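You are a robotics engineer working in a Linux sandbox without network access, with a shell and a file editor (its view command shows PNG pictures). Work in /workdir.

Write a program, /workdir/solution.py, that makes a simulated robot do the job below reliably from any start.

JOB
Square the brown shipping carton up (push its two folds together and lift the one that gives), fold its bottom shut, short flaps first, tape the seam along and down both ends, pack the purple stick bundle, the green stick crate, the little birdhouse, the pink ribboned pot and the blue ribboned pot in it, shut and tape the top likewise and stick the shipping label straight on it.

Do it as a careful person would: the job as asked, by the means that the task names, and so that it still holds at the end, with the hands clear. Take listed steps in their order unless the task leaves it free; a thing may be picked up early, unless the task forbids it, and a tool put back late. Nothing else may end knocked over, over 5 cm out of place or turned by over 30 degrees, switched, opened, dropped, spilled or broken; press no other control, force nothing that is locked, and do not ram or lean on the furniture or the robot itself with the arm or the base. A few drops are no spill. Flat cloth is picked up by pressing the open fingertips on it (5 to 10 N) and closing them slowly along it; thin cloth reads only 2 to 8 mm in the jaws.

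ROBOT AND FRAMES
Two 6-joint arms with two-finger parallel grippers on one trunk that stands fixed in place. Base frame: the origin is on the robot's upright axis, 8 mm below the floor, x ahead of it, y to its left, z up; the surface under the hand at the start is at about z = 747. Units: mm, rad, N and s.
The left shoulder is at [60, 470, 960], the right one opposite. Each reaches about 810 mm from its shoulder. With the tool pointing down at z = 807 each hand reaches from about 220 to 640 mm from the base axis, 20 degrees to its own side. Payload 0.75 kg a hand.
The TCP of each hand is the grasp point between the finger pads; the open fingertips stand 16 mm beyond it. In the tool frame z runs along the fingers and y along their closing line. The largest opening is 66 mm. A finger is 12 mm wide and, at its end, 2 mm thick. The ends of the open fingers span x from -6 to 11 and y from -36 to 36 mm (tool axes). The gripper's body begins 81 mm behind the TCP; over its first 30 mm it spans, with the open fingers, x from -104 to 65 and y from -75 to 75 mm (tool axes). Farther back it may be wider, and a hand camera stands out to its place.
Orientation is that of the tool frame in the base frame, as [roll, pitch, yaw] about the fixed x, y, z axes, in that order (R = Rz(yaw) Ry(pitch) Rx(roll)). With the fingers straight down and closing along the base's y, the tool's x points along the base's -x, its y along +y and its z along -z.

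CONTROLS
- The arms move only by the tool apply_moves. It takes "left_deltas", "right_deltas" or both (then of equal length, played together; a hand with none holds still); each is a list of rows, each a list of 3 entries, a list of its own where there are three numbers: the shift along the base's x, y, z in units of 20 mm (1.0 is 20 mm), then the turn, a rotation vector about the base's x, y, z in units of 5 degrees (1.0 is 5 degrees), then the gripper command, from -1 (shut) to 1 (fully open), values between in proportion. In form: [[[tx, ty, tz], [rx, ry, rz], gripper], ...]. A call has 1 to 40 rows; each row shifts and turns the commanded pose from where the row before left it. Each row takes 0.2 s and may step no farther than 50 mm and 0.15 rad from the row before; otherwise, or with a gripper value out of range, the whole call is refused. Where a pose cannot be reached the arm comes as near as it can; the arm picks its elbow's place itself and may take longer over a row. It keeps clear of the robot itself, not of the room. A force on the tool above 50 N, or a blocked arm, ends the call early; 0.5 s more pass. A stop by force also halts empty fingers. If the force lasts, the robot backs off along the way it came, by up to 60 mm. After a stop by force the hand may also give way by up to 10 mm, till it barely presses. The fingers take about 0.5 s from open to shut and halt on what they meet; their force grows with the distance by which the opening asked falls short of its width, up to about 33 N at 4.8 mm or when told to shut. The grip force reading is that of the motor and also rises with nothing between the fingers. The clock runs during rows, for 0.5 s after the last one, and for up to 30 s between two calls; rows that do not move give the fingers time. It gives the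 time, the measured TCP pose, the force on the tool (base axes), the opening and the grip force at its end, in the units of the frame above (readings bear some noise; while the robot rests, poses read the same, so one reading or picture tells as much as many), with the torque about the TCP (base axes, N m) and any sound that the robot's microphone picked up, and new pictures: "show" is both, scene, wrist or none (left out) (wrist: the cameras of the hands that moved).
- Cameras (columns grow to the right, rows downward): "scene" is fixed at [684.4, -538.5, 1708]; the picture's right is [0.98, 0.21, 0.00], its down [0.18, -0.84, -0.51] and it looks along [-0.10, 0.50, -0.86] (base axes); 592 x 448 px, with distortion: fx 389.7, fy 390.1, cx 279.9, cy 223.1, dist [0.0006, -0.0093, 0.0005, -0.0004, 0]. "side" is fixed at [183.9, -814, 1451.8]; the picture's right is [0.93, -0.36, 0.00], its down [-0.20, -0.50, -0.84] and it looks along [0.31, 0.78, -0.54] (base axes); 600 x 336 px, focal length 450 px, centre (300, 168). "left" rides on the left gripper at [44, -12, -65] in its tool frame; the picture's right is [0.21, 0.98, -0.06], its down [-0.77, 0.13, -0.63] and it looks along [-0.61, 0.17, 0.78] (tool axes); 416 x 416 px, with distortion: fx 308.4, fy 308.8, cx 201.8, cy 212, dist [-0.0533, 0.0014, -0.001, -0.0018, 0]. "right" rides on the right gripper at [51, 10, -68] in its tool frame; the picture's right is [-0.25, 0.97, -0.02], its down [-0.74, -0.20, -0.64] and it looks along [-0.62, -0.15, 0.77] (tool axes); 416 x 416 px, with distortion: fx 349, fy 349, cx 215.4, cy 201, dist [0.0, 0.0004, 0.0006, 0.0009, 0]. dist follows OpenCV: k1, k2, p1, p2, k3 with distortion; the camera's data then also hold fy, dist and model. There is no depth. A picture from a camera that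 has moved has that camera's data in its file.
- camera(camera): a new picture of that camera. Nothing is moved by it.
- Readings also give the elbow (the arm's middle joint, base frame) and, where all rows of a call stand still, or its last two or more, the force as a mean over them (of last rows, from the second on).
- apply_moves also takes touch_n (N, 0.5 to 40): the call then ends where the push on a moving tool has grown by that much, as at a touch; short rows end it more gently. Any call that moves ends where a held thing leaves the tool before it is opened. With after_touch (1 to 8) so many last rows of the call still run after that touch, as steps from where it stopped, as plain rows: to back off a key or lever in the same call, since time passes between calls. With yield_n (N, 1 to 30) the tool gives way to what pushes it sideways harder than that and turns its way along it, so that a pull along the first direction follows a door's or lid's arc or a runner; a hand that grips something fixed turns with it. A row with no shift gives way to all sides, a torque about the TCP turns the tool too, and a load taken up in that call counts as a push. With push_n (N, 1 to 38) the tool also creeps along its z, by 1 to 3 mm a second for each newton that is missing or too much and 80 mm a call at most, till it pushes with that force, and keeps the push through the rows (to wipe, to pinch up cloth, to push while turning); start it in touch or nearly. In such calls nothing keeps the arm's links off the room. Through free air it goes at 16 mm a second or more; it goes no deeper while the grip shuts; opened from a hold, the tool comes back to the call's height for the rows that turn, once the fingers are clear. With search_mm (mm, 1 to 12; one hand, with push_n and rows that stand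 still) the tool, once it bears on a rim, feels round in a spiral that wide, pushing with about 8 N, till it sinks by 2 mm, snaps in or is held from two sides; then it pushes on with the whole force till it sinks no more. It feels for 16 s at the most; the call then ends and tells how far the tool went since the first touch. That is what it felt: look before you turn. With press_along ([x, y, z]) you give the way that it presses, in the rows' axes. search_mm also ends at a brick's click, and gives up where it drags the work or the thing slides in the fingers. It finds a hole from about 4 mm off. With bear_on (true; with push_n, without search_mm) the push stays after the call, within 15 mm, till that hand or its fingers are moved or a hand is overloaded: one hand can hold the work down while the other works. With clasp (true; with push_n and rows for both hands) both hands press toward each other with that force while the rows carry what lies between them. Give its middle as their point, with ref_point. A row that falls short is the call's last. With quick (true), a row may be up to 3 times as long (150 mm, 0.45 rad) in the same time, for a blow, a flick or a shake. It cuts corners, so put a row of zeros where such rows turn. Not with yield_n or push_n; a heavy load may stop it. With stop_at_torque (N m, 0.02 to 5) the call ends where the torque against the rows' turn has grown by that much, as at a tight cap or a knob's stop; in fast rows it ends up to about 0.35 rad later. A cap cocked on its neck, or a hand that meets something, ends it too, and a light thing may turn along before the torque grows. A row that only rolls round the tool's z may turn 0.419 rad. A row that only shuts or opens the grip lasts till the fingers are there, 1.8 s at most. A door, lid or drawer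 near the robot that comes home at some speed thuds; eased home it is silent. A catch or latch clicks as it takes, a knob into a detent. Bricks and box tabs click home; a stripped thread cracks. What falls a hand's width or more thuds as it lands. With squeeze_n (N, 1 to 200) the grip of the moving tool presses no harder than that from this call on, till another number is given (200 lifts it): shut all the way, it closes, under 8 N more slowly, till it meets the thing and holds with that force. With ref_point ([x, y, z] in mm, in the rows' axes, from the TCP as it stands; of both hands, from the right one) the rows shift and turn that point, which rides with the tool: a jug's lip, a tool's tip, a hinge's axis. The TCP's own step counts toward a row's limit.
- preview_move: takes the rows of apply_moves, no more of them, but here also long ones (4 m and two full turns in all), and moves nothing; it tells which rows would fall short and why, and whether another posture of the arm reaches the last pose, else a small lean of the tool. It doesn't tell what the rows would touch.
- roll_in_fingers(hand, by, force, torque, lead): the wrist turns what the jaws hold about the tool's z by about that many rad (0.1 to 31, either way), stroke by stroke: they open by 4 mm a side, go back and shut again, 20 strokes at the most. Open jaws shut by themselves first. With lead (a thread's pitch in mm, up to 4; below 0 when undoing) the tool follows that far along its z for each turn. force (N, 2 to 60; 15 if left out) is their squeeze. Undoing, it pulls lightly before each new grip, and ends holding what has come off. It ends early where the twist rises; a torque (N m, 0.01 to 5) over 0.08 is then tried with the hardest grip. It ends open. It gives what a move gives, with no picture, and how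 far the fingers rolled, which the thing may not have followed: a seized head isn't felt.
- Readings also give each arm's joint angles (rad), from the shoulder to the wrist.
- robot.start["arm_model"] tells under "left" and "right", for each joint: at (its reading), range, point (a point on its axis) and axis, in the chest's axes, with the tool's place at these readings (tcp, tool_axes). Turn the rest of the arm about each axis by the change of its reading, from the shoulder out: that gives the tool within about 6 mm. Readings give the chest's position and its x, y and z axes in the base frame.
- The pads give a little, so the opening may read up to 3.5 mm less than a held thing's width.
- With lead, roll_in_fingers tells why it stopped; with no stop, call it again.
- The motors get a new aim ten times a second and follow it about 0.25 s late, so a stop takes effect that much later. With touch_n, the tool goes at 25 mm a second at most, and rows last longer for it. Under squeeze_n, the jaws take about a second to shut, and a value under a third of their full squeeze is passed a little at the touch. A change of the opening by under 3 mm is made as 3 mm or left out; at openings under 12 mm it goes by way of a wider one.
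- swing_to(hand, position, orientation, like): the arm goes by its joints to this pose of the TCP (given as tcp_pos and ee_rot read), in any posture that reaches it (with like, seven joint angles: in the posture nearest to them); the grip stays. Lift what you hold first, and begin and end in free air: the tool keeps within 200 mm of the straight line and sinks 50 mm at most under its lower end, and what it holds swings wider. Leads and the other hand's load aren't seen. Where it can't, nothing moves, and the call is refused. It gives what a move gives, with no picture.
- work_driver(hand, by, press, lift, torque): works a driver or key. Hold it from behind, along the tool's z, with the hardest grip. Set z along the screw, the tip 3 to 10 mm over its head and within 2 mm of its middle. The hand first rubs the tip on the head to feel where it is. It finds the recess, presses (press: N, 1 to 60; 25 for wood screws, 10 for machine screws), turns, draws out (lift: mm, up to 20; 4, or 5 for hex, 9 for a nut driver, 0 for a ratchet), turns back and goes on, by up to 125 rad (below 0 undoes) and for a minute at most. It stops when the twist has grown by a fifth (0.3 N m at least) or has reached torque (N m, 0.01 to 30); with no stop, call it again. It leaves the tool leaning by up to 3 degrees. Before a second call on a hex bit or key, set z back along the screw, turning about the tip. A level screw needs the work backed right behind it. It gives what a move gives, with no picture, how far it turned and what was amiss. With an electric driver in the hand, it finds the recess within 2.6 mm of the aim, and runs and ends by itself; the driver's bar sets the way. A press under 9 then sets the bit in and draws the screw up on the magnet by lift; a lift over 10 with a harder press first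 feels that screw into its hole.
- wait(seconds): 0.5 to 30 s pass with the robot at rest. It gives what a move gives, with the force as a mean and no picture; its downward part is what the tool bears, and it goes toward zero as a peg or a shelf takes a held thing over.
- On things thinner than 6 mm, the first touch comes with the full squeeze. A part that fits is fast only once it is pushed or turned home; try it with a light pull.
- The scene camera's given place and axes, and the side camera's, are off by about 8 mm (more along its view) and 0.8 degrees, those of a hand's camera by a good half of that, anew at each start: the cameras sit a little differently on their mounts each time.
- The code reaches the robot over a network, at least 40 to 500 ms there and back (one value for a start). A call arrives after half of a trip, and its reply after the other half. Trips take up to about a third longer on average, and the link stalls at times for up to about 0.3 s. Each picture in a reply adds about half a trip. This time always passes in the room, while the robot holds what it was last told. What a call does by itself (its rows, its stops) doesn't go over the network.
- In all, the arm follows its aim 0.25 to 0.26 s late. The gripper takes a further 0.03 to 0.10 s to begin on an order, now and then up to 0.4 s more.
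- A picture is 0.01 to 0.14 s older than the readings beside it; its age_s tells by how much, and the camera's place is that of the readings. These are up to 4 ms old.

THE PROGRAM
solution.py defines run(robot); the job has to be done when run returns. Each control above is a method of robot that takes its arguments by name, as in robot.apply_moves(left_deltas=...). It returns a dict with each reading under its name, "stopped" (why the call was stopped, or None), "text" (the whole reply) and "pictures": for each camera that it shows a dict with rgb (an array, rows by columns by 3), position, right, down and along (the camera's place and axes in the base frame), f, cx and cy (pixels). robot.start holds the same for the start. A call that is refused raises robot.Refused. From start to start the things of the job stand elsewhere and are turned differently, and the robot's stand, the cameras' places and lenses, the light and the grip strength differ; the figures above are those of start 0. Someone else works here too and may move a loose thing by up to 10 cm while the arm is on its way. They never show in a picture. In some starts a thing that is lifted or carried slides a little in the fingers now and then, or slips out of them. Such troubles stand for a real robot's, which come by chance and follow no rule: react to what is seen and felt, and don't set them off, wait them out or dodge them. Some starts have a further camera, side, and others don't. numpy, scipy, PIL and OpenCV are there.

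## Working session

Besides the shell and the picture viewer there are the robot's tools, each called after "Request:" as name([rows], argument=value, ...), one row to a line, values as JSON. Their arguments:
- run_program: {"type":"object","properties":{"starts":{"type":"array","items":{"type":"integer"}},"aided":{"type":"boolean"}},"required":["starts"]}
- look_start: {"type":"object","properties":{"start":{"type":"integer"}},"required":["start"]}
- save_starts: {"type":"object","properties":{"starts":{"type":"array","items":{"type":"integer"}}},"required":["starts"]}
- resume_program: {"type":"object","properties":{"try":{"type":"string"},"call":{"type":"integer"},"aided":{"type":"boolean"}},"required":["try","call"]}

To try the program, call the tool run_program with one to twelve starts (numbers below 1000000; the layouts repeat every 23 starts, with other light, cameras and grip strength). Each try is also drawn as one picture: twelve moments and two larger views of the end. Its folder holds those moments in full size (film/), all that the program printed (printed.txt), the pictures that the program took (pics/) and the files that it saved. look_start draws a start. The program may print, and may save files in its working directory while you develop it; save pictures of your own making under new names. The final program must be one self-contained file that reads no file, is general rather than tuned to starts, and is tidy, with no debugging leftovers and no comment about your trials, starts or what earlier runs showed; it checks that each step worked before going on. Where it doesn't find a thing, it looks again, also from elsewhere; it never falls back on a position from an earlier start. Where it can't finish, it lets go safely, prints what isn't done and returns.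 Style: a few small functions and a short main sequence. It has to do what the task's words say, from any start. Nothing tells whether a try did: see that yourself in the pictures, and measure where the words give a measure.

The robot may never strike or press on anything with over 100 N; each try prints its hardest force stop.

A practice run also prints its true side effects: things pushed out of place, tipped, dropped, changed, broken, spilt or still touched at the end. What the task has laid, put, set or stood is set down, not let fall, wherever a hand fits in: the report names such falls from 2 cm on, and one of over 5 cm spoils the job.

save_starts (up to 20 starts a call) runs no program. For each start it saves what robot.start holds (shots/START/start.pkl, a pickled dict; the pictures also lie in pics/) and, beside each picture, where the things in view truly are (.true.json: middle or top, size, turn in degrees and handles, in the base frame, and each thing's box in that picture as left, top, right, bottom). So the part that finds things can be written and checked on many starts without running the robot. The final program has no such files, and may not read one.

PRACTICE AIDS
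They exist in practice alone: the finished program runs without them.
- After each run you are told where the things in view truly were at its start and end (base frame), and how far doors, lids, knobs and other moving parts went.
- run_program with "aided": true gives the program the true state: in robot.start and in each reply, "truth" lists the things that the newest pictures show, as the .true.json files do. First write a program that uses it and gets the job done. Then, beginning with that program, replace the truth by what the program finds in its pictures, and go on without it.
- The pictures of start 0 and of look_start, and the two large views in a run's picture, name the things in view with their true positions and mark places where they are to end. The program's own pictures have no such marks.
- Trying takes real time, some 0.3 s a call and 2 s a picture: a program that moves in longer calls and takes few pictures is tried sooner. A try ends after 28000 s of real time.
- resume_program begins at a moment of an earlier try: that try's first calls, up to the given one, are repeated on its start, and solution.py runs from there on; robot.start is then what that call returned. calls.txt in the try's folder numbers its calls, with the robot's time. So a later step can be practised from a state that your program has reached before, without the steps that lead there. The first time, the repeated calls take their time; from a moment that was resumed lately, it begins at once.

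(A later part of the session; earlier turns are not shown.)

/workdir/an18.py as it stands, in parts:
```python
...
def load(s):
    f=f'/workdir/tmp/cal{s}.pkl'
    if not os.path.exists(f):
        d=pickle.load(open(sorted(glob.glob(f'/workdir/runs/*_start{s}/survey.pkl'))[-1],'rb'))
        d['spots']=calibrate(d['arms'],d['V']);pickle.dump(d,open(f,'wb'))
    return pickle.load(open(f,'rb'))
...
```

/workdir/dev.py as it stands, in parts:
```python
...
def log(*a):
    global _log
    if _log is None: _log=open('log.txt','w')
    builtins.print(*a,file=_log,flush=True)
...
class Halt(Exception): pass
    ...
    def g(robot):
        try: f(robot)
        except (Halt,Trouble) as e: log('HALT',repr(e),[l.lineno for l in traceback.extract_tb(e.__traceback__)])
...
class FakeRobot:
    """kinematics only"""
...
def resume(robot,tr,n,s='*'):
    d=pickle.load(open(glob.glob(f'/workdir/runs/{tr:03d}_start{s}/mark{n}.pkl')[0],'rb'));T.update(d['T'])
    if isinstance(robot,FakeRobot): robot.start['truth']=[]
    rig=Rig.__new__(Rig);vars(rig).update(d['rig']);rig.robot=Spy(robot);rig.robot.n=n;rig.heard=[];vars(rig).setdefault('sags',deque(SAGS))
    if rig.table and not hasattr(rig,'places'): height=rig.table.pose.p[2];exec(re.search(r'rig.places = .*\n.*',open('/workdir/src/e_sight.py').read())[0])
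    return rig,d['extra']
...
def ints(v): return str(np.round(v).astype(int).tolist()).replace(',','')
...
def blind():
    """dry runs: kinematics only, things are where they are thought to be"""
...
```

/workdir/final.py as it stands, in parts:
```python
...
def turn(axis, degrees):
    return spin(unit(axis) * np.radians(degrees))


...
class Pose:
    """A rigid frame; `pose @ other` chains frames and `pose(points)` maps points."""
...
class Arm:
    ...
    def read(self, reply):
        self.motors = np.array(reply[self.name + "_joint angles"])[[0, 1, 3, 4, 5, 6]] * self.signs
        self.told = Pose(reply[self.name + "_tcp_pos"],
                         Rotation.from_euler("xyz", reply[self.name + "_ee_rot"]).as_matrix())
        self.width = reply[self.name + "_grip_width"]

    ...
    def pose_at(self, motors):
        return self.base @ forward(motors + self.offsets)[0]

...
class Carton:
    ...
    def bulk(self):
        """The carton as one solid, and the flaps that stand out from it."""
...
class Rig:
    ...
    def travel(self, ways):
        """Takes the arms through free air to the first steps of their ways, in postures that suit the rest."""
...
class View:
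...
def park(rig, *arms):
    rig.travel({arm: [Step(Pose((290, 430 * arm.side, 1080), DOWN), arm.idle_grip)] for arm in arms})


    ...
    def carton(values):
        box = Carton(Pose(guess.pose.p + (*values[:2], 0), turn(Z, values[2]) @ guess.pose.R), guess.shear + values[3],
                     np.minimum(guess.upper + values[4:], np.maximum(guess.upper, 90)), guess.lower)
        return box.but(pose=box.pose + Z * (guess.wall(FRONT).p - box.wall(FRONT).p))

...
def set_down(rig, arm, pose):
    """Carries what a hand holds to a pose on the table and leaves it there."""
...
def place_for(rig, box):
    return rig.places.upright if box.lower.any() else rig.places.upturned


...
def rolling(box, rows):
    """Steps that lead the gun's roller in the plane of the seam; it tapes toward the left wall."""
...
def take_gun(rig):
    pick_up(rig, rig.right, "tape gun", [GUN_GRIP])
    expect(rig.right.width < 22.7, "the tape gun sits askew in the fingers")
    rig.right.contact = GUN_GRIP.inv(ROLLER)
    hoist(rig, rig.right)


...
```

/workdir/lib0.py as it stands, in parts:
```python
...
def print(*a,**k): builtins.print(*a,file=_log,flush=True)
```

```bash
cd /workdir && cat src/a_arm.py
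```

```text
import re
from collections import deque, namedtuple
from contextlib import suppress
from functools import lru_cache, partial
from itertools import combinations, product

import cv2
import numpy as np
from scipy import ndimage
from scipy.optimize import least_squares, minimize
from scipy.spatial import cKDTree
from scipy.spatial.transform import Rotation

X, Y, Z = np.eye(3)


class Trouble(Exception):
    """A step could not be done."""


def expect(condition, complaint):
    if not condition:
        raise Trouble(complaint)


# ---------------------------------------------------------------- geometry

def vec(*values):
    return np.array(values, float)


def unit(v):
    return np.asarray(v, float) / np.linalg.norm(v)


def spin(rotvec):
    return cv2.Rodrigues(np.asarray(rotvec, float))[0]


def turn(axis, degrees):
    return spin(unit(axis) * np.radians(degrees))


def rotvec(matrix):
    return cv2.Rodrigues(matrix)[0][:, 0]


def axes(z, x=None, y=None):
    """The rotation with this z axis whose x (or y) axis is nearest to the given one."""
    z = unit(z)
    x = unit(np.cross(y, z) if x is None else x - z * (x @ z))
    return np.stack([x, np.cross(z, x), z], 1)


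class Pose:
    """A rigid frame; `pose @ other` chains frames and `pose(points)` maps points."""

    def __init__(self, p=(0, 0, 0), R=np.eye(3)):
        self.p, self.R = np.array(p, float), np.array(R, float)

    def __matmul__(self, other):
        return Pose(self(other.p), self.R @ other.R)

    def __call__(self, points):
        return np.asarray(points, float) @ self.R.T + self.p

    def __add__(self, shift):
        return Pose(self.p + shift, self.R)

    @property
    def inv(self):
        return Pose(-self.p @ self.R, self.R.T)

    @property
    def yaw(self):
        return np.degrees(np.arctan2(self.R[1, 0], self.R[0, 0]))

    def toward(self, other, part):
        return Pose(self.p + (other.p - self.p) * part, spin(rotvec(other.R @ self.R.T) * part) @ self.R)


def placed(point, at, R):
    """The frame with rotation R whose own `point` lies `at` the given place."""
    return Pose(at - R @ point, R)


def apart(a, b):
    """How far two poses differ, in mm at a hand's width from their origins."""
    return np.linalg.norm(a.p - b.p) + 50 * np.linalg.norm(a.R - b.R)


# ---------------------------------------------------------------- arms

UPPER_ARM, FOREARM, HAND, ELBOW_CRANK, REACH = 305.9, 300.0, 199.7, 0.1974, 598
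JOINT_MIN = vec(-3.054, -1.815, 0.21, -3.054, -1.832, -3.054)
JOINT_MAX = vec(3.054, 1.221, 3.106, 3.054, 2.199, 3.054)
JOINT_FRICTION = np.radians([0.24, 0.7, 0.55, 0.28, 0.33, 0.3])
JOINT_SAG = np.radians([0, 0.22, 0.1, 0.9, 0.4, 0])
JOINT_STIFFNESS = vec(150, 270, 270, 95, 95, 20)
OPEN, ROW_SECONDS = 66.0, 0.2
TIP, NO_LOAD = vec(0, 0, 16), (0.0, (0, 0, 0))


def forward(q):
    """The tool's pose and the elbow's place, from the shoulder."""
    waist = spin(Z * q[0])
    elbow = waist @ spin(Y * (q[1] + ELBOW_CRANK))[:, 2] * UPPER_ARM
    forearm = waist @ spin(Y * (q[1] + q[2]))
    R = forearm @ spin(Z * q[3]) @ spin(Y * q[4]) @ spin(Z * q[5])
    return Pose(elbow + forearm[:, 2] * FOREARM + R[:, 2] * HAND, R), elbow


def inverse(pose):
    """The joint angles for a tool pose from the shoulder, with the wrist bent either way."""
    wrist = pose.p - pose.R[:, 2] * HAND
    bend = np.arccos(np.clip((wrist @ wrist - UPPER_ARM ** 2 - FOREARM ** 2) / (2 * UPPER_ARM * FOREARM), -1, 1))
    lift = np.arctan2(np.hypot(*wrist[:2]), wrist[2])
    lift -= np.arctan2(FOREARM * np.sin(bend), UPPER_ARM + FOREARM * np.cos(bend))
    waist = np.arctan2(wrist[1], wrist[0])
    M = (spin(Z * waist) @ spin(Y * (lift + bend))).T @ pose.R
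    return [vec(waist, lift - ELBOW_CRANK, bend + ELBOW_CRANK, np.arctan2(s * M[1, 2], s * M[0, 2]),
                s * np.arccos(np.clip(M[2, 2], -1, 1)), np.arctan2(s * M[2, 1], -s * M[2, 0])) for s in (1, -1)]


def joint_margin(q):
    return min((q - JOINT_MIN).min(), (JOINT_MAX - q).min())


def slack(q):
    """How far the joints are from their limits, the arm from being stretched out and the hand from the forearm."""
    bracket = np.arccos(-0.88 * np.sin(q[4]) * np.cos(q[5]) - 0.46 * np.cos(q[4]))
    return min(joint_margin(q) - 0.04, q[2] - 0.52, bracket - 0.5)


def stride(a, b):
    """The step between two postures, in rows."""
    p, q = forward(a)[0], forward(b)[0]
    return max(np.abs(b - a).max() / 0.22, np.linalg.norm(q.p - p.p) / 44, np.linalg.norm(q.R - p.R) / 0.186)


def joint_torque(q, load, force, at):
    """N m on each joint from the arm's weight with a load (kg, place), and from a force at a point of the tool."""
    tool, elbow = forward(q)
    wrist = tool.p - tool.R[:, 2] * HAND
    across, along = spin(Z * q[0])[:, 1], unit(wrist - elbow)
    points = np.array([Z * 0, Z * 0, elbow, wrist, wrist, wrist])
    hinges = np.array([Z, across, across, along, spin(along * q[3]) @ across, tool.R[:, 2]])
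    masses = [(0.8, elbow * 0.7, 2), (0.74, elbow + (wrist - elbow) * 0.63, 3), (0.67, tool((-10, 0, -110)), 6),
              (load[0], tool(load[1]), 6)]
    levers = sum(kg * (place - points) * (np.arange(6) < carriers)[:, None] for kg, place, carriers in masses)
    weight = 9.81e-3 * (levers[:, 0] * hinges[:, 1] - levers[:, 1] * hinges[:, 0])
    return weight, 1e-3 * (np.cross(hinges, tool(at) - points) @ force)


class Step:
    """A goal for a hand: a pose or joint angles, an opening, and the force it is to press with there."""

    def __init__(self, to=None, grip=None, force=(0, 0, 0)):
        self.to, self.grip, self.force = to, grip, np.array(force, float)

    @classmethod
    def of(cls, goal):
        return goal if isinstance(goal, cls) else cls(grip=goal) if goal is None or np.isscalar(goal) else cls(goal)


def steps_of(way):
    """A way is a list of steps, poses, openings and pauses, or a list of legs that are such lists."""
    return [step for leg in way for step in steps_of(leg)] if isinstance(way, (list, tuple)) else [Step.of(way)]


class Arm:
    """One arm: its calibration, its aim, and the lead that its soft joints need."""

    def __init__(self, name, reply):
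        self.name, self.side = name, 1 if name == "left" else -1
        self.signs = vec(-self.side, 1, 1, -self.side, 1, -self.side)
        self.mount = vec(60, 470 * self.side, 960)
        self.base, self.offsets = Pose(self.mount), np.zeros(6)
        self.unload()
        self.read(reply)
        self.grip, self.camera = self.width, Camera(self, reply["pictures"][name])
        self.restart()

    def unload(self):
        self.held, self.hold, self.load, self.contact, self.cargo = None, None, NO_LOAD, TIP, TIP

    def read(self, reply):
        self.motors = np.array(reply[self.name + "_joint angles"])[[0, 1, 3, 4, 5, 6]] * self.signs
        self.told = Pose(reply[self.name + "_tcp_pos"],
                         Rotation.from_euler("xyz", reply[self.name + "_ee_rot"]).as_matrix())
        self.width = reply[self.name + "_grip_width"]

    def restart(self):
        """Takes the measured pose as the aim, as the robot does after a stop."""
        self.aim, self.sure = self.motors.copy(), False
        sag = 0.85 * JOINT_SAG * joint_torque(self.motors, NO_LOAD, Z * 0, TIP)[0]
        self.command = forward(self.motors - sag)[0] + self.mount
        self.drag, self.trim, self.force = np.zeros(6), np.zeros(6), np.zeros(3)

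    @property
    def row(self):
        return self.aim, self.grip, self.force

    @property
    def idle_grip(self):
        return 0 if self.held else OPEN

    def pose_at(self, motors):
        return self.base @ forward(motors + self.offsets)[0]

    @property
    def pose(self):
        return self.pose_at(self.motors)

    @property
    def goal(self):
        return self.pose_at(self.aim)

    def postures(self, pose):
        return [q - self.offsets for q in inverse(self.base.inv @ pose)]

    def solve(self, pose, near):
        q = self.postures(pose)[int(near[4] + self.offsets[4] < 0)]
        return q + 2 * np.pi * np.round((near - q) / (2 * np.pi))

    def trace(self, way):
        """The least slack along a way in the better posture, with the joint angles and openings that it passes."""
        steps, opening = [], self.grip
        for step in steps_of(way):
            opening = opening if step.grip is None else step.grip
            steps.append((steps[-1][0] if step.to is None else step.to, opening))
        options = []
        for first in self.postures(steps[0][0]):
            rows, least = [(first, steps[0][1])], min(slack(first), 2.5 * abs(first[4]) - 0.1)
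            for (a, _), (b, opening) in zip(steps, steps[1:]):
                count = int(np.linalg.norm(a.R - b.R) / 0.3 + np.linalg.norm(a.p - b.p) / 25) + 1
                for part in np.arange(1, count + 1) / count if least > -0.5 else ():
                    q = self.solve(a.toward(b, part), rows[-1][0])
                    least = min(least, slack(q), 2.5 * q[4] * np.sign(first[4]) - 0.1, 0.5 - abs(q[3] - rows[-1][0][3]) / 4)
                    rows.append((q, opening))
            options.append((min(least, 0.3) - 0.01 * abs(first[3]), rows))
        return max(options, key=lambda option: option[0])

    def body(self, q, opening):
        """Points on the forearm, the hand and what it holds."""
        tool, elbow = forward(q + self.offsets)
        forearm = Pose(elbow, spin(Z * q[0]) @ spin(Y * (q[1] + q[2])))
        held = self.width if opening == 0 == self.grip else 0
        points = [forearm(FOREARM_POINTS), tool(hand_points(round(max(opening, held)))), tool(self.cargo)]
        return self.base(np.vstack(points))

    def seconds(self, row, step, speed, rate):
        q, grip, force = row
        if step.to is None:
            return 0
        a, b = self.pose_at(q), step.to if isinstance(step.to, Pose) else self.pose_at(step.to)
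        angle = np.linalg.norm(rotvec(b.R @ a.R.T) if isinstance(step.to, Pose) else step.to - q)
        return max(np.linalg.norm(b.p - a.p) / speed, np.degrees(angle) / rate, np.linalg.norm(step.force - force) / 20)

    def leg(self, row, step, count):
        """So many rows of (joint angles, opening, force) from this row to the step; poses in a straight line."""
        q, grip, force = row
        if step.to is None:
            return [(q, grip if step.grip is None else step.grip, force)] * count
        start, rows = self.pose_at(q), []
        for part in np.arange(1, count + 1) / count:
            if isinstance(step.to, Pose):
                q = self.solve(start.toward(step.to, part), q)
                if joint_margin(q) < -0.03 or q[2] < JOINT_MIN[2] + 0.02:
                    raise Trouble(f"the {self.name} arm cannot reach {np.round(step.to.p)}")
            else:
                q = row[0] + (step.to - row[0]) * part
            opening = grip if step.grip is None else grip + (step.grip - grip) * part
            rows.append((q, opening, force + (step.force - force) * part))
        return rows

    def correct(self):
        """A joint that fell short gets more lead; one that went too far is led the other way."""
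        miss = self.aim - self.motors
        way = np.sign(miss) * (np.abs(miss) > 0.0015)
        self.trim = np.clip(self.trim + miss * (way * self.drag > 0.7), -0.03, 0.03)
        self.drag = np.where(way, way, self.drag)

    def rows_to(self, q, grip, force):
        """The shift and turn of the command that bring the motors to q, against friction and gravity."""
        step = q - self.aim
        self.drag += (np.sign(step) - self.drag) * (1 - np.exp(-np.abs(step) / 0.005))
        self.trim *= np.exp(-np.abs(step).max() / 0.5)
        torque, push = joint_torque(q, self.load, force, self.contact)
        friction = JOINT_FRICTION + np.radians(0.08) * abs(torque[1]) * vec(0, 1, 0, 0, 0, 0)
        lead = self.drag * friction - JOINT_SAG * torque + push / JOINT_STIFFNESS + self.trim
        command = forward(np.clip(q + lead, JOINT_MIN + 0.02, JOINT_MAX - 0.02))[0] + self.mount
        shift, twist = command.p - self.command.p, rotvec(command.R @ self.command.R.T)
        part = 1 / max(1, np.linalg.norm(shift) / 49, np.linalg.norm(twist) / 0.148)
        self.aim, self.command, self.grip, self.force = q, self.command.toward(command, part), grip, force
        return [(shift * part / 20).tolist(), (np.degrees(twist) * part / 5).tolist(),
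                float(np.clip(2 * grip / OPEN - 1, -1, 1))]
```

```bash
cd /workdir && sed -n '352,364p;903,917p' runs/121_start70/calls.txt | cut -c1-160; cat dev.py | cut -c1-200
```

```text
352 777.4 s apply_moves
353 780.3 s apply_moves
354 787.7 s apply_moves
355 789.0 s swing_to
356 794.1 s apply_moves
357 795.0 s apply_moves
358 795.9 s apply_moves
359 796.8 s apply_moves
360 797.7 s apply_moves
361 797.9 s camera
362 798.9 s apply_moves
363 801.6 s apply_moves
364 803.2 s apply_moves
903 1925.7 s apply_moves
904 1928.7 s apply_moves
905 1936.0 s apply_moves
906 1937.3 s swing_to
907 1942.5 s apply_moves
908 1943.4 s apply_moves
909 1944.3 s apply_moves
910 1945.2 s apply_moves
911 1945.4 s camera
912 1946.5 s apply_moves
913 1949.2 s apply_moves
914 1950.7 s apply_moves
915 1951.8 s apply_moves
916 1953.5 s apply_moves
917 1956.1 s apply_moves
"""practice helpers: loads src/*.py into one namespace, adds logging and truth"""
import sys,glob,pickle,builtins,time,traceback
for _f in sorted(glob.glob('/workdir/src/*.py')): exec(compile(open(_f).read(),_f,'exec'))
np.set_printoptions(precision=1,suppress=True,linewidth=200)
_log=None
def log(*a):
    global _log
    if _log is None: _log=open('log.txt','w')
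    builtins.print(*a,file=_log,flush=True)
DOWN=axes(-Z,-X)
T={}
HALT=[1];KEEP=[1]
class Halt(Exception): pass
def halting(f):
    def g(robot):
        try: f(robot)
        except (Halt,Trouble) as e: log('HALT',repr(e),[l.lineno for l in traceback.extract_tb(e.__traceback__)])
    return g
class Spy:
    def __init__(s,robot): s._r=robot;s.start=robot.start;s.Refused=robot.Refused;s.n=0;s.upd(robot.start);s.last=robot.start
    def upd(s,r):
        for x in r.get('truth') or []: T[x['name'].replace('brown shipping carton ','').replace('brown shipping ','')]=dict(x,n=s.n)
    def __getattr__(s,k):
        def f(**kw):
            try: r=getattr(s._r,k)(**kw)
            except s.Refused as e: log('REFUSED',k,e,np.degrees(kw.get('like',0)),[np.degrees(s.last[a+'_joint angles']) for a in('left','right')],s.last['text'][-600:]);raise
            s.n+=1;s.upd(r)
            if 'clock' in r: s.last=r
            if r.get('stopped'):
                log('!! STOP call',s.n,r['stopped'][:110])
                if HALT and 'force' in r['stopped']: raise Halt()
            for l in r['text'].split('\n'):
                if any(w in l.lower() for w in('sound','heard','thud','click','micro','short','reach')): log('  ~',s.n,l[:150])
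            if k=='camera' and KEEP: pickle.dump(dict(pic=r['pictures'][kw['camera']],read={a:b for a,b in s.last.items() if a not in('pictures','arm_model','truth')},T=dict(T)),open(f"c{s.n:03d}_{kw[
            return r
        return f
def short(k): return ''.join(w[0] for w in k.split())
def state(rig,tag='',*pics):
    for p in pics: rig.robot.camera(camera=p)
    c=T.get('carton',{});n=rig.robot.n
    log('##',n,tag,[int(x) for x in c.get('centre',[])],c.get('yaw'),c.get('tilt'),'' if c.get('n')==n else '?',' '.join(f"{short(k)}={v['now']:.0f}{'' if v['n']==n else '?'}" for k,v in sorted(T.item
def rep(rig,tag='',*arms):
    for a in arms or rig.arms:
        log('  ',rig.robot.n,tag,a.name,a.pose.p,'err',a.pose.p-a.goal.p,'dq',np.degrees(a.motors-a.aim),'w',a.width,'F',rig.robot.last[a.name+'_contact_force'])
CAL={(19,'left'):([.4,-.6,0,-1.8,-1,2.2],[-.7,1.2,-4.3]),(19,'right'):([.2,.4,-.7,-.8,1.1,1.],[1.9,0,-1.0]),(5,'left'):([.7,.4,-.3,-2.2,.9,3],[4.3,2.1,1.7]),(5,'right'):([.2,0,.1,-1.5,3.4,-.4],[11.7,3
def setup(robot,s=None):
    rig=Rig(Spy(robot))
    for a in rig.arms:
        if s is not None: a.offsets=np.radians(CAL[s,a.name][0]);a.base=Pose(a.mount+CAL[s,a.name][1])
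        if robot.start[a.name+'_grip_force']>15: a.grip=0
    return rig
class FakeRobot:
    """kinematics only"""
    class Refused(Exception): pass
    def __init__(s,n):
        import json
        s.start=pickle.load(open(f'/workdir/shots/{n}/start.pkl','rb'));tr=[]
        for f in sorted(glob.glob(f'/workdir/shots/{n}/pics/*.true.json')):
            d=json.load(open(f));tr+=d if isinstance(d,list) else d['things']
        s.start['truth']=tr;s.fake=True
    def __getattr__(s,k):
        return lambda **kw:dict(s.start,stopped=None,text='',truth=[])
def dry(run,n):
    import os;os.makedirs('/tmp/dry',exist_ok=True);os.chdir('/tmp/dry')
    def note(self,reply):
        self.reply=reply
        for a in self.arms: a.motors=a.aim.copy()
        return reply
    def swing(self,arm,aim,command): arm.aim,arm.command,arm.sure=aim,command,True;arm.motors=aim.copy()
    Rig.note=note;Rig.swing=swing
    try: run(FakeRobot(n))
    finally: print(open('log.txt').read())
def qs(rig,tag=''): log('   q',tag,*[np.degrees(a.aim).round() for a in rig.arms])
def thing(k): 
    t=T[k];log('   T',k,t['n'],t['centre'],t.get('yaw'),t.get('tilt'),t.get('handles',''),t.get('foot_top_z'))
PROBE=['side']
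def probe(rig,tag=''):
    if isinstance(rig.robot._r,FakeRobot): return qs(rig,tag)
    if PROBE:
        state(rig,tag,*PROBE);log('      err',*[(a.pose.p-a.goal.p).round() for a in rig.arms],[a.width for a in rig.arms])
def steps(rig,ways,**k):
    for st in zip(*ways.values()): rig.move({a:[s] for a,s in zip(ways,st)},**k);probe(rig)
FLIP=[False]
def mark(rig,tag='',**extra):
    n=rig.robot.n;log('== mark',n,tag)
    pickle.dump(dict(rig={k:v for k,v in vars(rig).items() if k not in('robot','reply')},T=dict(T),extra=extra),open(f'mark{n}.pkl','wb'))
def resume(robot,tr,n,s='*'):
    d=pickle.load(open(glob.glob(f'/workdir/runs/{tr:03d}_start{s}/mark{n}.pkl')[0],'rb'));T.update(d['T'])
    if isinstance(robot,FakeRobot): robot.start['truth']=[]
    rig=Rig.__new__(Rig);vars(rig).update(d['rig']);rig.robot=Spy(robot);rig.robot.n=n;rig.heard=[];vars(rig).setdefault('sags',deque(SAGS))
    if rig.table and not hasattr(rig,'places'): height=rig.table.pose.p[2];exec(re.search(r'rig.places = .*\n.*',open('/workdir/src/e_sight.py').read())[0])
    return rig,d['extra']
TN={'flat carton':'carton','tape gun':'red tape gun','label':'shipping label'}
def ints(v): return str(np.round(v).astype(int).tolist()).replace(',','')
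def seen_log(rig,name,pose,fit,tag=""):
    t=T.get(TN.get(name,name));e=''
    if t and 'centre' in t:
        if name=='flat carton' and 'gauge' not in T: T['gauge']=dict(g=pose.p-t['centre']+Z*1.8)
        e='err '+ints((pose.p-t['centre']-T['gauge']['g'])[:2+(name=='label')])
    log(rig.robot.n,'saw'+tag,name,ints(pose.p),round(pose.yaw),'%.2f'%fit,e)
def carton_log(rig,guess,box,fit,views,tag=""):
    n=rig.robot.n;log(n,"near %.2f"%fit) if tag else log(n,'box',ints(box.pose.p),'moved',ints((box.pose.p-guess.pose.p)[:2]),'%.0f'%(box.pose@guess.pose.inv).yaw,'shear %.0f'%box.shear,ints(box.upper
    if 'gauge' in T and views and not tag:
        W=[t['centre']+T['gauge']['g'] for k,t in T.items() if (k=='carton' or k.endswith('wall')) and t['n']>n-12]
        log('     true',*[f"{short(k)}={v['now']:.0f}" for k,v in sorted(T.items(),key=lambda kv:kv[0].split()[1:]+['blfr'.find(kv[0][0])*'x']) if 'now' in v and abs(v['now'])>1.5 and short(k) not in(
    ims=[]
    for v in views:
        im=v.rgb.copy();cv2.drawContours(im,cv2.findContours(silhouette(v,box.panels()),cv2.RETR_LIST,cv2.CHAIN_APPROX_NONE)[0],-1,(0,255,0),1);ims.append(im)
    if ims: cv2.imwrite(f'box{n:04d}.jpg',np.hstack(ims)[...,::-1]);pickle.dump((views,guess,box),open(f'box{n:04d}.pkl','wb'))
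def keep(rig,V,spots): pickle.dump(dict(V=V,T=T,arms=rig.arms,spots=spots),open('survey.pkl','wb'))
def fake(rig): return isinstance(rig.robot._r,FakeRobot)
def gun_in_hand(rig):
    if fake(rig) or 'gauge' not in T: return
    rig.robot.camera(camera='right');g=T['red tape gun'];P=(rig.right.pose@GUN_GRIP.inv).inv;c,h=P(np.array([g['centre'],g['handles'][0]])+T['gauge']['g']);d=c-h
    log('      gun',g['n']==rig.robot.n,'centre',ints(c),'dip %.0f swing %.0f'%(np.degrees(np.arctan2(d[2],d[0])),np.degrees(np.arctan2(d[1],d[0]))-10.4))
def stowed_log(rig,arm,name):
    if fake(rig) or 'gauge' not in T: return
    rig.robot.camera(camera=arm.name);t=T[name];log('   stowed',t['n']==rig.robot.n,ints(t['centre']+T['gauge']['g']-rig.things[name].p),'tilt',t.get('tilt'))
def job(rig,first=0,last=99):
    for k,(what,step) in list(enumerate(JOB))[first:last]:
        t=time.time();persist(rig,step,rig.arms);mark(rig,f'{k} {what} %.0fs clock %.0f'%(time.time()-t,rig.robot.last['clock']))
def blind():
    """dry runs: kinematics only, things are where they are thought to be"""
    g=globals()
    def note(self,reply):
        self.reply=reply
        for a in self.arms: a.motors=a.aim.copy();a.width=a.grip or 21
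        self.heard=['rip']
        return reply
    def swing(self,arm,aim,command): arm.aim,arm.command,arm.sure=aim,command,True;arm.motors=aim.copy()
    Rig.note=note;Rig.swing=swing;g['snap']=lambda rig,arm:None;g['probe']=lambda *a:0;g['see']=lambda rig,name,views=():rig.things[name]
    g['fit_carton']=lambda v,b,l:(b,1);g['fit_thing']=lambda v,n,s:(s[0],1,1);g['locate']=lambda v,n,s,r:(s,1);g['seen_log']=lambda *a:0;g['carton_log']=lambda rig,a,b,f,v,t=0:t or len(v) in(2,4) or l
    for k in THINGS: THINGS[k]=THINGS[k]._replace(widths=(-1,99))
def trouble_log(rig):
    e=sys.exc_info()[1];TROUBLES.append(e)
    log('TROUBLE',e,[l.name+str(l.lineno) for l in traceback.extract_tb(e.__traceback__)][1:]);rig.robot.camera(camera='scene');mark(rig,'trouble')
    if len(TROUBLES)>MOST[0]: raise Halt()
TROUBLES=[];MOST=[5]
View.opening=66
def stepwise():
    """braced moves step by step with forces logged"""
    g=globals();old=g['braced']
    def braced(rig,arm,way,*a,**pace):
        for step in steps_of(way):
            old(rig,arm,step,*a,**pace);probe(rig);log('      err F',*[ints(rig.robot.last[a.name+'_contact_force']) for a in rig.arms])
    g['braced']=braced
def dump(rig,x): pickle.dump(x,open(f'dump{rig.robot.n}.pkl','wb'))

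def centred_log(rig,arm,name):
    if fake(rig): return
    e=(arm.pose.p-arm.goal.p)@arm.pose.R
    if name not in GOODS: return log('   lag',e)
    pose,fit,_=fit_thing([View(arm.camera, rig.robot.camera(camera=arm.name)["pictures"][arm.name])],name,[rig.things[name]]);log('   lag',e,'centred %.1f'%arm.pose.inv(pose.p)[1])
SETTLE=[]
def settle_log(rig,off,k):
    if k==0: SETTLE.clear()
    a=off[0];SETTLE.append(ints(np.degrees(a.motors-a.aim)[:5]*10))
    if k==3 and np.linalg.norm(a.pose.p-a.goal.p)>3: log('   unsettled',rig.robot.n,a.name,ints(a.pose.p-a.goal.p),*SETTLE)
def tape_watch():
    """logs the true carton and roller after each braced step with the gun"""
    g=globals();old=g['braced']
    def braced(rig,arm,way,*a,**pace):
        if arm.held!='tape gun': return old(rig,arm,way,*a,**pace)
        for step in steps_of(way):
            old(rig,arm,step,*a,**pace);rig.robot.camera(camera='scene');B=rig.carton.pose.inv;G=T['gauge']['g'];c=T['carton'];u=T['red tape gun']
            P=(rig.right.pose@GUN_GRIP.inv).inv;cc,h=P(np.array([u['centre'],u['handles'][0]])+G);d=cc-h
            log('     w',rig.robot.n,'roller',ints(B(arm.pose(arm.contact))-Z*LID),'gun',ints(cc),'dip %.0f sw %.0f'%(np.degrees(np.arctan2(d[2],d[0])),np.degrees(np.arctan2(d[1],d[0]))-10.4),
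                'box',ints(B(c['centre']+G)),c.get('yaw'),c.get('tilt'),c['n']==rig.robot.n,'left',ints(B(rig.left.pose.p)-Z*LID),'F',*[ints(B.R@rig.robot.last[a.name+'_contact_force']) for a in rig.a
    g['braced']=braced
```

```bash
cd /workdir && grep -n "THINGS = " -A22 src/b_shapes.py | cut -c1-200; cat res.py; cat an25.py | head -50
```

```text
"""res.py TRY START MARK 'code' : writes a solution.py that resumes"""
import sys
t,s,n,code=sys.argv[1:5]
open('/workdir/solution.py','w').write(f'''import sys; sys.path.insert(0,'/workdir')
from dev import *
import dev
KEEP.clear();PROBE[:]=[]
@halting
def run(robot):
    rig=resume(robot,{t},{n},{s})[0]
'''+''.join('    '+l+'\n' for l in code.split('\n')))
from an21 import *
blind()
for s in sys.argv[1:]:
    rig=stocked(s);rig.heard=[];rig.sags=deque(SAGS);rig.bound_for=None;height=rig.table.pose.p[2];exec(re.search(r'rig.places = .*\n.*',open('/workdir/src/e_sight.py').read())[0]);rig.gun_home=rig.things['tape gun']
    o=[];dev.log=lambda *a:o.append(' '.join(map(str,a))) if not {'grip','flap','topple','   roller','   pinch','   end','tints','   miss','   closer 1.00','   peeled','   on lid'}&set(map(str,a[:2])) else 0
    dev.break_open=lambda rig,flat,h:rig.both(squeezing(flat,BREAKING)) or True
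    LL=iter([None,dev.Pose(R=turn(Z,134))]);dev.label_on_lid=lambda rig:next(LL)
    def prep(rig):
        g=make_room(rig);sv=dev.overlook;dev.overlook=lambda *a:(remember(rig,'flat carton',g),sv(*a))[1];slide_flat(rig,g);dev.overlook=sv
    for what,step in JOB[1:int(os.environ.get('N',99))]:
        t=time.time()
        try: step(rig);time.time()-t>8 and o.append('<%s %.0f>'%(step.__name__,time.time()-t))
        except Trouble as e: o.append('TROUBLE %s %s'%(e,[l.name+str(l.lineno) for l in traceback.extract_tb(e.__traceback__)][1:]));break
    print(s,'; '.join(o).replace('   views ','v').replace(' ribboned','').replace(' stick',''),flush=True)
```

```bash
cd /workdir && grep -n "tape gun" src/*.py | cut -c1-220; cat > an40.py <<'E'
from dev import *
import dev
blind()
rig=resume(FakeRobot(1),121,927,70)[0]
dev.log=lambda *a:None
r=rig.right
print(r.held,r.load,r.hold.p, rig.things['tape gun'].p,rig.things['tape gun'].yaw)
set_down(rig,r,rig.things['tape gun'])
park(rig,r)
old=Rig.play
def tq(q):
    P=r.pose_at(q);c=P(r.load[1])-P(TIP*0.5);t=np.cross(c,-Z*r.load[0]*9.81)
    return ints(t@P.R),ints(-P.R[2]*100)
def play(self,tracks):
    if r.held and r in tracks:
        print('call')
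        for row in tracks[r][::2]: print('  ',ints(np.degrees(row[0])),*tq(row[0]))
    old(self,tracks)
Rig.play=play
take_gun(rig)
rig.travel({r: rolling(rig.carton, UP_FIRST_END + ONTO_LID + TO_LAST_END + DOWN_LAST_END)})
E
python3 an40.py
```

```text
src/e_sight.py:112:    "tape gun": Thing("red or pink", [disc(36, 8.5, 24, 37.4), grid((-151, -25), (-28, -8), (-12, 12))], 360,
src/e_sight.py:284:    rig.gun_home = rig.things["tape gun"]
src/f_carry.py:12:LEAD_INS = {"tape gun": vec(-18, 0, 80), "label": vec(-45, 0, 2)}
src/i_tape.py:28:    pick_up(rig, rig.right, "tape gun", [GUN_GRIP])
src/i_tape.py:29:    expect(rig.right.width < 22.7, "the tape gun sits askew in the fingers")
src/l_clear.py:41:    return [name for name in (*GOODS, "tape gun") if clearance(space, rig.room[name]) < 12]
src/l_clear.py:93:    if "tape gun" in in_the_way(rig, squaring_space(rig, flat)) or not handy(rig, "tape gun", rig.things["tape gun"]):
src/l_clear.py:94:        expect(put_aside(rig, "tape gun", squaring_space(rig, flat)), "the tape gun is in the way")
src/m_main.py:17:    if apart(rig.things["tape gun"], rig.gun_home) > 35:
src/m_main.py:18:        if clearance(box.bulk()[0].filling(), solids("tape gun", rig.gun_home)) < 20:
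src/m_main.py:24:        pick_up(rig, rig.right, "tape gun", holds("tape gun", 0)[1:])
tape gun (0.3, array([ 41., -17.,  10.])) [-31. -17.  10.] [ 412.  -403.1  778.3] 26.151036212895317
call
   [8 19 123 -4 36 164] [-50 -121 0] [0 0 100]
   [10 19 116 -7 51 167] [-50 -119 7] [14 0 99]
   [11 20 108 -9 67 169] [-48 -113 15] [30 0 95]
   [12 23 100 -11 81 170] [-45 -105 23] [45 0 89]
   [12 20 98 -11 86 170] [-45 -105 23] [45 0 89]
   [12 18 96 -11 91 169] [-45 -105 23] [45 0 89]
call
   [12 18 96 -11 91 169] [-45 -105 23] [45 0 89]
   [12 13 96 -13 89 169] [-46 -110 12] [37 -5 93]
   [12 10 97 -16 85 168] [-47 -113 -1] [29 -13 95]
   [11 8 98 -21 80 167] [-46 -113 -18] [21 -24 95]
   [11 6 99 -27 74 166] [-44 -111 -35] [14 -35 93]
   [10 4 100 -32 68 164] [-42 -106 -51] [8 -46 89]
   [9 2 101 -38 62 163] [-38 -100 -66] [4 -56 83]
   [9 0 103 -43 56 162] [-34 -91 -78] [1 -65 76]
   [8 -3 104 -48 50 161] [-29 -81 -89] [1 -74 67]
   [7 -5 105 -54 45 159] [-24 -70 -97] [2 -81 58]
   [7 -7 106 -59 39 158] [-19 -59 -103] [5 -87 49]
   [6 -9 107 -65 33 157] [-15 -47 -105] [10 -91 40]
   [6 -11 108 -70 27 156] [-10 -37 -105] [16 -94 31]
   [5 -13 109 -75 21 155] [-6 -27 -102] [23 -94 23]
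   [4 -15 111 -81 15 153] [-3 -18 -97] [32 -93 16]
   [4 -14 111 -84 12 153] [-3 -18 -91] [38 -91 17]
   [4 -11 112 -86 10 152] [-5 -23 -86] [42 -88 21]
call
   [4 -11 112 -86 -10 152] [-3 -18 -93] [36 -92 17]
   [4 -10 111 -85 -11 149] [-3 -19 -90] [38 -91 17]
   [5 -5 109 -82 -16 141] [-4 -20 -83] [45 -87 19]
   [5 -1 108 -80 -21 133] [-5 -21 -76] [51 -84 20]
   [6 4 106 -77 -26 125] [-5 -20 -69] [56 -80 19]
   [7 8 104 -74 -31 116] [-5 -18 -61] [62 -76 18]
   [8 13 102 -71 -36 108] [-4 -15 -53] [67 -72 16]
   [8 17 100 -69 -41 100] [-2 -11 -45] [73 -67 13]
   [9 22 98 -66 -45 91] [-1 -6 -36] [78 -62 9]
   [10 26 97 -63 -50 83] [1 0 -26] [83 -56 4]
   [10 29 95 -62 -53 78] [3 4 -19] [86 -51 1]
```

```bash
cd /workdir && sed -n 108,118p src/e_sight.py | cut -c1-200; sed -n 1,100p src/l_clear.py; ls -d runs/11[5-9]* runs/12* | tr '\n' ' '; cat both.sh; nproc
```

```text
THINGS = {
    "flat carton": Thing("brown or pale", [np.vstack([grid(span, (cut - 289.5, -50), (1, 13)), grid(span, (119.5 - cut,), (1, 7))])
                                   for span, cut in (((-47, 47), 0), ((-134, 134), 4))], 180,
                         [Block(Pose((0, -85, 6)), (272, 412, 12))]),
    "tape gun": Thing("red or pink", [disc(36, 8.5, 24, 37.4), grid((-151, -25), (-28, -8), (-12, 12))], 360,
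                      [Block(Pose((36, 8.5, 0)), (110, 110, 56), 55), Block(Pose((-88, -18, 0)), (126, 24, 30)),
                       Block(level(112, -33, 0, -32), (92, 36, 56), 12)], (16, 28), 29, 0.3),
    "label": Thing("white, maybe pale", [grid((-56, 56), (-37, 37), (0,))], 180,
                   [Block(Pose((10, 0, -38)), (130, 110, 76))], (-1, 6), 75),
    "purple stick bundle": Thing("purple", [grid((13 * end, 55 * end), (-15, 15), (1, 23)) for end in (1, -1)], 180,
                                 upright(112, 30, 24), (20, 42)),


# ---------------------------------------------------------------- making room

SQUARING_SPOTS = grid((430, 450, 465), range(-40, 121, 20), (-12, -6, 0))


def swept(rig, ways, blocks=()):
    """The points low over the table that hands on these ways and these blocks take up."""
    points = np.vstack([step.to(hand_points(30)) for step in steps_of(ways) if step.to] + [block.filling() for block in blocks])
    return points[points[:, 2] < rig.table.pose.p[2] + 80]


def passage(box, end):
    return [box.but(pose=pose).bulk()[0] for pose in carried(box, end)]


def squaring_space(rig, flat):
    return swept(rig, squaring(flat), solids("flat carton", flat) + passage(opened(flat), rig.places.upturned))


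def turning_space(rig, start):
    upturned, (lying, toppled) = Carton(start, upper=SHUT), lying_down(rig)
    return swept(rig, toppling(upturned, toppled, 32), passage(upturned, toppled) + passage(lying, rig.places.upright))


def roomy(rig, arm, name, pose, hold):
    return rig.leeway(arm, reaching(name, pose, hold), rig.blocks(arm, (name, "other arm"))) > -2


def handy(rig, name, pose, doubt=0):
    """Tells whether a thing could be fetched from a pose in its turn; for a good, with the open carton at its place."""
    if name not in GOODS:
        return all(roomy(rig, rig.right, name, pose, GUN_GRIP @ Pose(R=turn(Z, skew))) for skew in (-doubt - 4, 0, doubt + 4))
    before = list(GOODS)[:list(GOODS).index(name) + 1]
    blocks = rig.blocks(rig.left, ("flat carton", "other arm", *before)) + Carton(rig.places.upright, 0, [SPREAD - 12] * 4, SHUT).bulk()
    return any(access(rig, arm, name, pose, tilt, blocks) > doubt * 0.8 - 3 for tilt, arm in product(TILTS[:5], rig.arms))


def in_the_way(rig, space):
    return [name for name in (*GOODS, "tape gun") if clearance(space, rig.room[name]) < 12]


def free_spots(rig, name, near, space):
    """Poses for a thing on the table, the nearest first, clear of a space and of all other things; then tighter ones."""
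    others = rig.blocks(rig.left, (name, "table", "other arm"))
    shifts = 70 * np.sinh(np.linspace(-2.45, 2.45, 41))
    moves = sorted(grid(shifts, shifts, shifts[8:33:2]), key=np.linalg.norm)
    for (gap, doubt), (*shift, arc) in product([(20, 6), (13, 1), (3, 0)], moves):
        pose = level(*near.p + (*shift, 0), near.yaw + 0.6 * arc)
        blocks = solids(name, pose)
        if (rig.table.distance(blocks[0].outline(0)).max() < -10
                and clearance(np.vstack([block.filling() for block in blocks]), others) > (22 if name in GOODS else 8)
                and clearance(space, blocks) > gap and handy(rig, name, pose, doubt)):
            yield pose


def put_back(rig, arm, near, space):
    """Sets down what a hand holds at the nearest free spot to a pose."""
    for spot in free_spots(rig, arm.held, near, space):
        if roomy(rig, arm, arm.held, spot, arm.hold):
            log('back',ints((spot.p-near.p)[:2]),round((spot@near.inv).yaw))
            return set_down(rig, arm, spot)
    raise Trouble(f"the {arm.held} finds no room on the table")


def put_aside(rig, name, space):
    """Moves a thing to the nearest free spot; tells whether a hand could do that."""
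    grips = [(arm, hold) for skew, tilt, arm in product(SKEWS, TILTS, rig.arms)
             for hold in holds(name, tilt, skew) if roomy(rig, arm, name, rig.things[name], hold)]
    for spot in free_spots(rig, name, rig.things[name], space) if grips else ():
        for arm in rig.arms:
            fitting = [hold for hand, hold in grips if hand is arm and roomy(rig, arm, name, spot, hold)]
            if fitting:
                log('aside',name,arm.name,ints(rig.things[name].p[:2]),'to',ints(spot.p[:2]),round(spot.yaw-rig.things[name].yaw))
                pick_up(rig, arm, name, fitting)
                hoist(rig, arm)
                set_down(rig, arm, spot)
                park(rig, arm)
                return True
    return False


def make_room(rig):
    """Moves aside what is in the way or hard to fetch, having chosen where the carton is to be squared."""
    def bother(flat):
        moves = sum(1 if name in GOODS else 2.5 for name in in_the_way(rig, squaring_space(rig, flat)))
        return 150 * moves + apart(flat, rig.things["flat carton"])

    flat = rig.flat_place = min((level(x, y, rig.table.pose.p[2], yaw) for x, y, yaw in SQUARING_SPOTS), key=bother);log('flat to',ints(flat.p),round(flat.yaw))
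    gun_path = Block(rig.places.upright @ Pose((0, -50, 8)), (60, 480, 40))
    space = needed = np.vstack([squaring_space(rig, flat), turning_space(rig, rig.places.upturned), gun_path.filling()])
    if "tape gun" in in_the_way(rig, squaring_space(rig, flat)) or not handy(rig, "tape gun", rig.things["tape gun"]):
        expect(put_aside(rig, "tape gun", squaring_space(rig, flat)), "the tape gun is in the way")
    for _ in range(9):
        awkward = [name for name in GOODS if name in in_the_way(rig, space) or not handy(rig, name, rig.things[name])]
        if not awkward:
            return
        if not any(put_aside(rig, name, space) for name in awkward):
            space = np.vstack([space, Block(rig.things[awkward[0]], (130, 130, 60)).filling()]);log('stuck',awkward)
runs/115_start58 runs/115_start59 runs/115_start60 runs/115_start61 runs/115_start62 runs/115_start63 runs/115_start64 runs/115_start65 runs/115_start66 runs/115_start67 runs/115_start68 runs/115_start69 runs/116_start60 runs/117_start63 runs/118_start63 runs/119_start63 runs/120_start83 runs/120_start84 runs/121_start70 runs/121_start71 runs/121_start72 runs/121_start73 runs/121_start74 runs/121_start75 runs/121_start76 runs/121_start77 runs/121_start78 runs/121_start79 runs/121_start80 runs/121_start84 export OMP_NUM_THREADS=1; (python3 $1 ${2:-0 1 2 3 4 5} > tmp/o1 2>&1 &  python3 $1 ${3:-6 7 8 9 10 11} > tmp/o2 2>&1; wait); cat tmp/o1 tmp/o2
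2
```

```bash
cd /workdir && cat > an41.py <<'E'
"""torque on the gun's grip along its carries"""
from dev import *
import dev,re
blind()
old=Rig.play
def tq(r,q):
    P=r.pose_at(q);c=P(r.load[1])-P(TIP*0.5);t=np.cross(c,-Z*r.load[0]*9.81)
    return -(t@P.R)[1]
R=[]
def play(self,tracks):
    r=self.right
    if r.held and r in tracks: R.append(int(max(abs(tq(r,row[0])) for row in tracks[r])));E.append(int(tq(r,tracks[r][-1][0])))
    old(self,tracks)
E=[]
Rig.play=play
for s in sys.argv[1:]:
    d=sorted(glob.glob(f'runs/1[12][15]_start{s}'))[-1];L=open(d+'/log.txt').read()
    n=int(re.search(r'mark (\d+) 3 ',L)[1])
    rig=resume(FakeRobot(1),int(d[5:8]),n,s)[0];dev.log=lambda *a:None
    r=rig.right;g=rig.things['tape gun'];o=[]
    rig.carton=rig.carton.but(pose=place_for(rig,rig.carton)@Pose((20,0,0),turn(Z,12)),upper=SHUT,shear=0);rig.room['carton']=rig.carton.bulk()
    try:
        t=time.time()
        R.clear();E.clear();take_gun(rig);o.append(E[-1]);R.clear();t=time.time()-t
        rig.travel({r: rolling(rig.carton, UP_FIRST_END + ONTO_LID + TO_LAST_END + DOWN_LAST_END)});o.append(R[:]);R.clear()
        rig.go(r,rolling(rig.carton,UP_FIRST_END + ONTO_LID + TO_LAST_END + DOWN_LAST_END+TEARING_OFF+RETURNING));o.append(max(R));R.clear()
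        set_down(rig,r,g);o.append(R[:-2])
    except Trouble as e: o.append(e)
    print(s,int(s)%23,ints(g.p[:2]),round(g.yaw),*o,'%.1fs'%t,flush=True)
E
sh both.sh an41.py "58 59 60 61 62 63 64 65 66 67 68 69" "70 71 72 73 74 75 76 77 78 79 80"
```

```text
58 12 [431 -465] 43 75 [100, 15] 6 [13, 100] 0.1s
59 13 [457 -267] 4 90 [91, 26] 6 [18, 91] 0.1s
60 14 [380 -354] 6 84 [102, 27] 6 [24, 102] 0.1s
61 15 [480 -283] -9 84 [84, 25] 6 [16, 84] 0.1s
62 16 [425 -356] -10 90 [103, 27] 6 [24, 103] 0.1s
Traceback (most recent call last):
  File "/workdir/an41.py", line 18, in <module>
    n=int(re.search(r'mark (\d+) 3 ',L)[1])
          ~~~~~~~~~~~~~~~~~~~~~~~~~~~~~^^^
TypeError: 'NoneType' object is not subscriptable
70 1 [395 -409] 26 104 [113, 18] 6 [17, 113] 0.1s
71 2 [518 -330] 42 84 [85, 18] 6 [17, 85] 0.1s
72 3 [441 -305] -13 75 [78, 23] 6 [17, 78] 0.1s
73 4 [429 -389] -15 90 [104, 26] 6 [23, 104] 0.1s
74 5 [438 -317] -30 75 [76, 21] 6 [18, 76] 0.1s
75 6 [391 -519] -28 90 [103, 26] 6 [23, 103] 0.1s
76 7 [479 -295] -7 84 [85, 22] 6 [18, 85] 0.1s
77 8 [472 -361] -8 104 [112, 24] 6 [15, 112] 0.1s
78 9 [459 -439] -18 90 [101, 28] 6 [25, 101] 0.1s
79 10 [464 -327] -21 75 [77, 24] 6 [16, 77] 0.1s
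80 11 [435 -331] 49 75 [81, 16] 6 [16, 81] 0.1s
```

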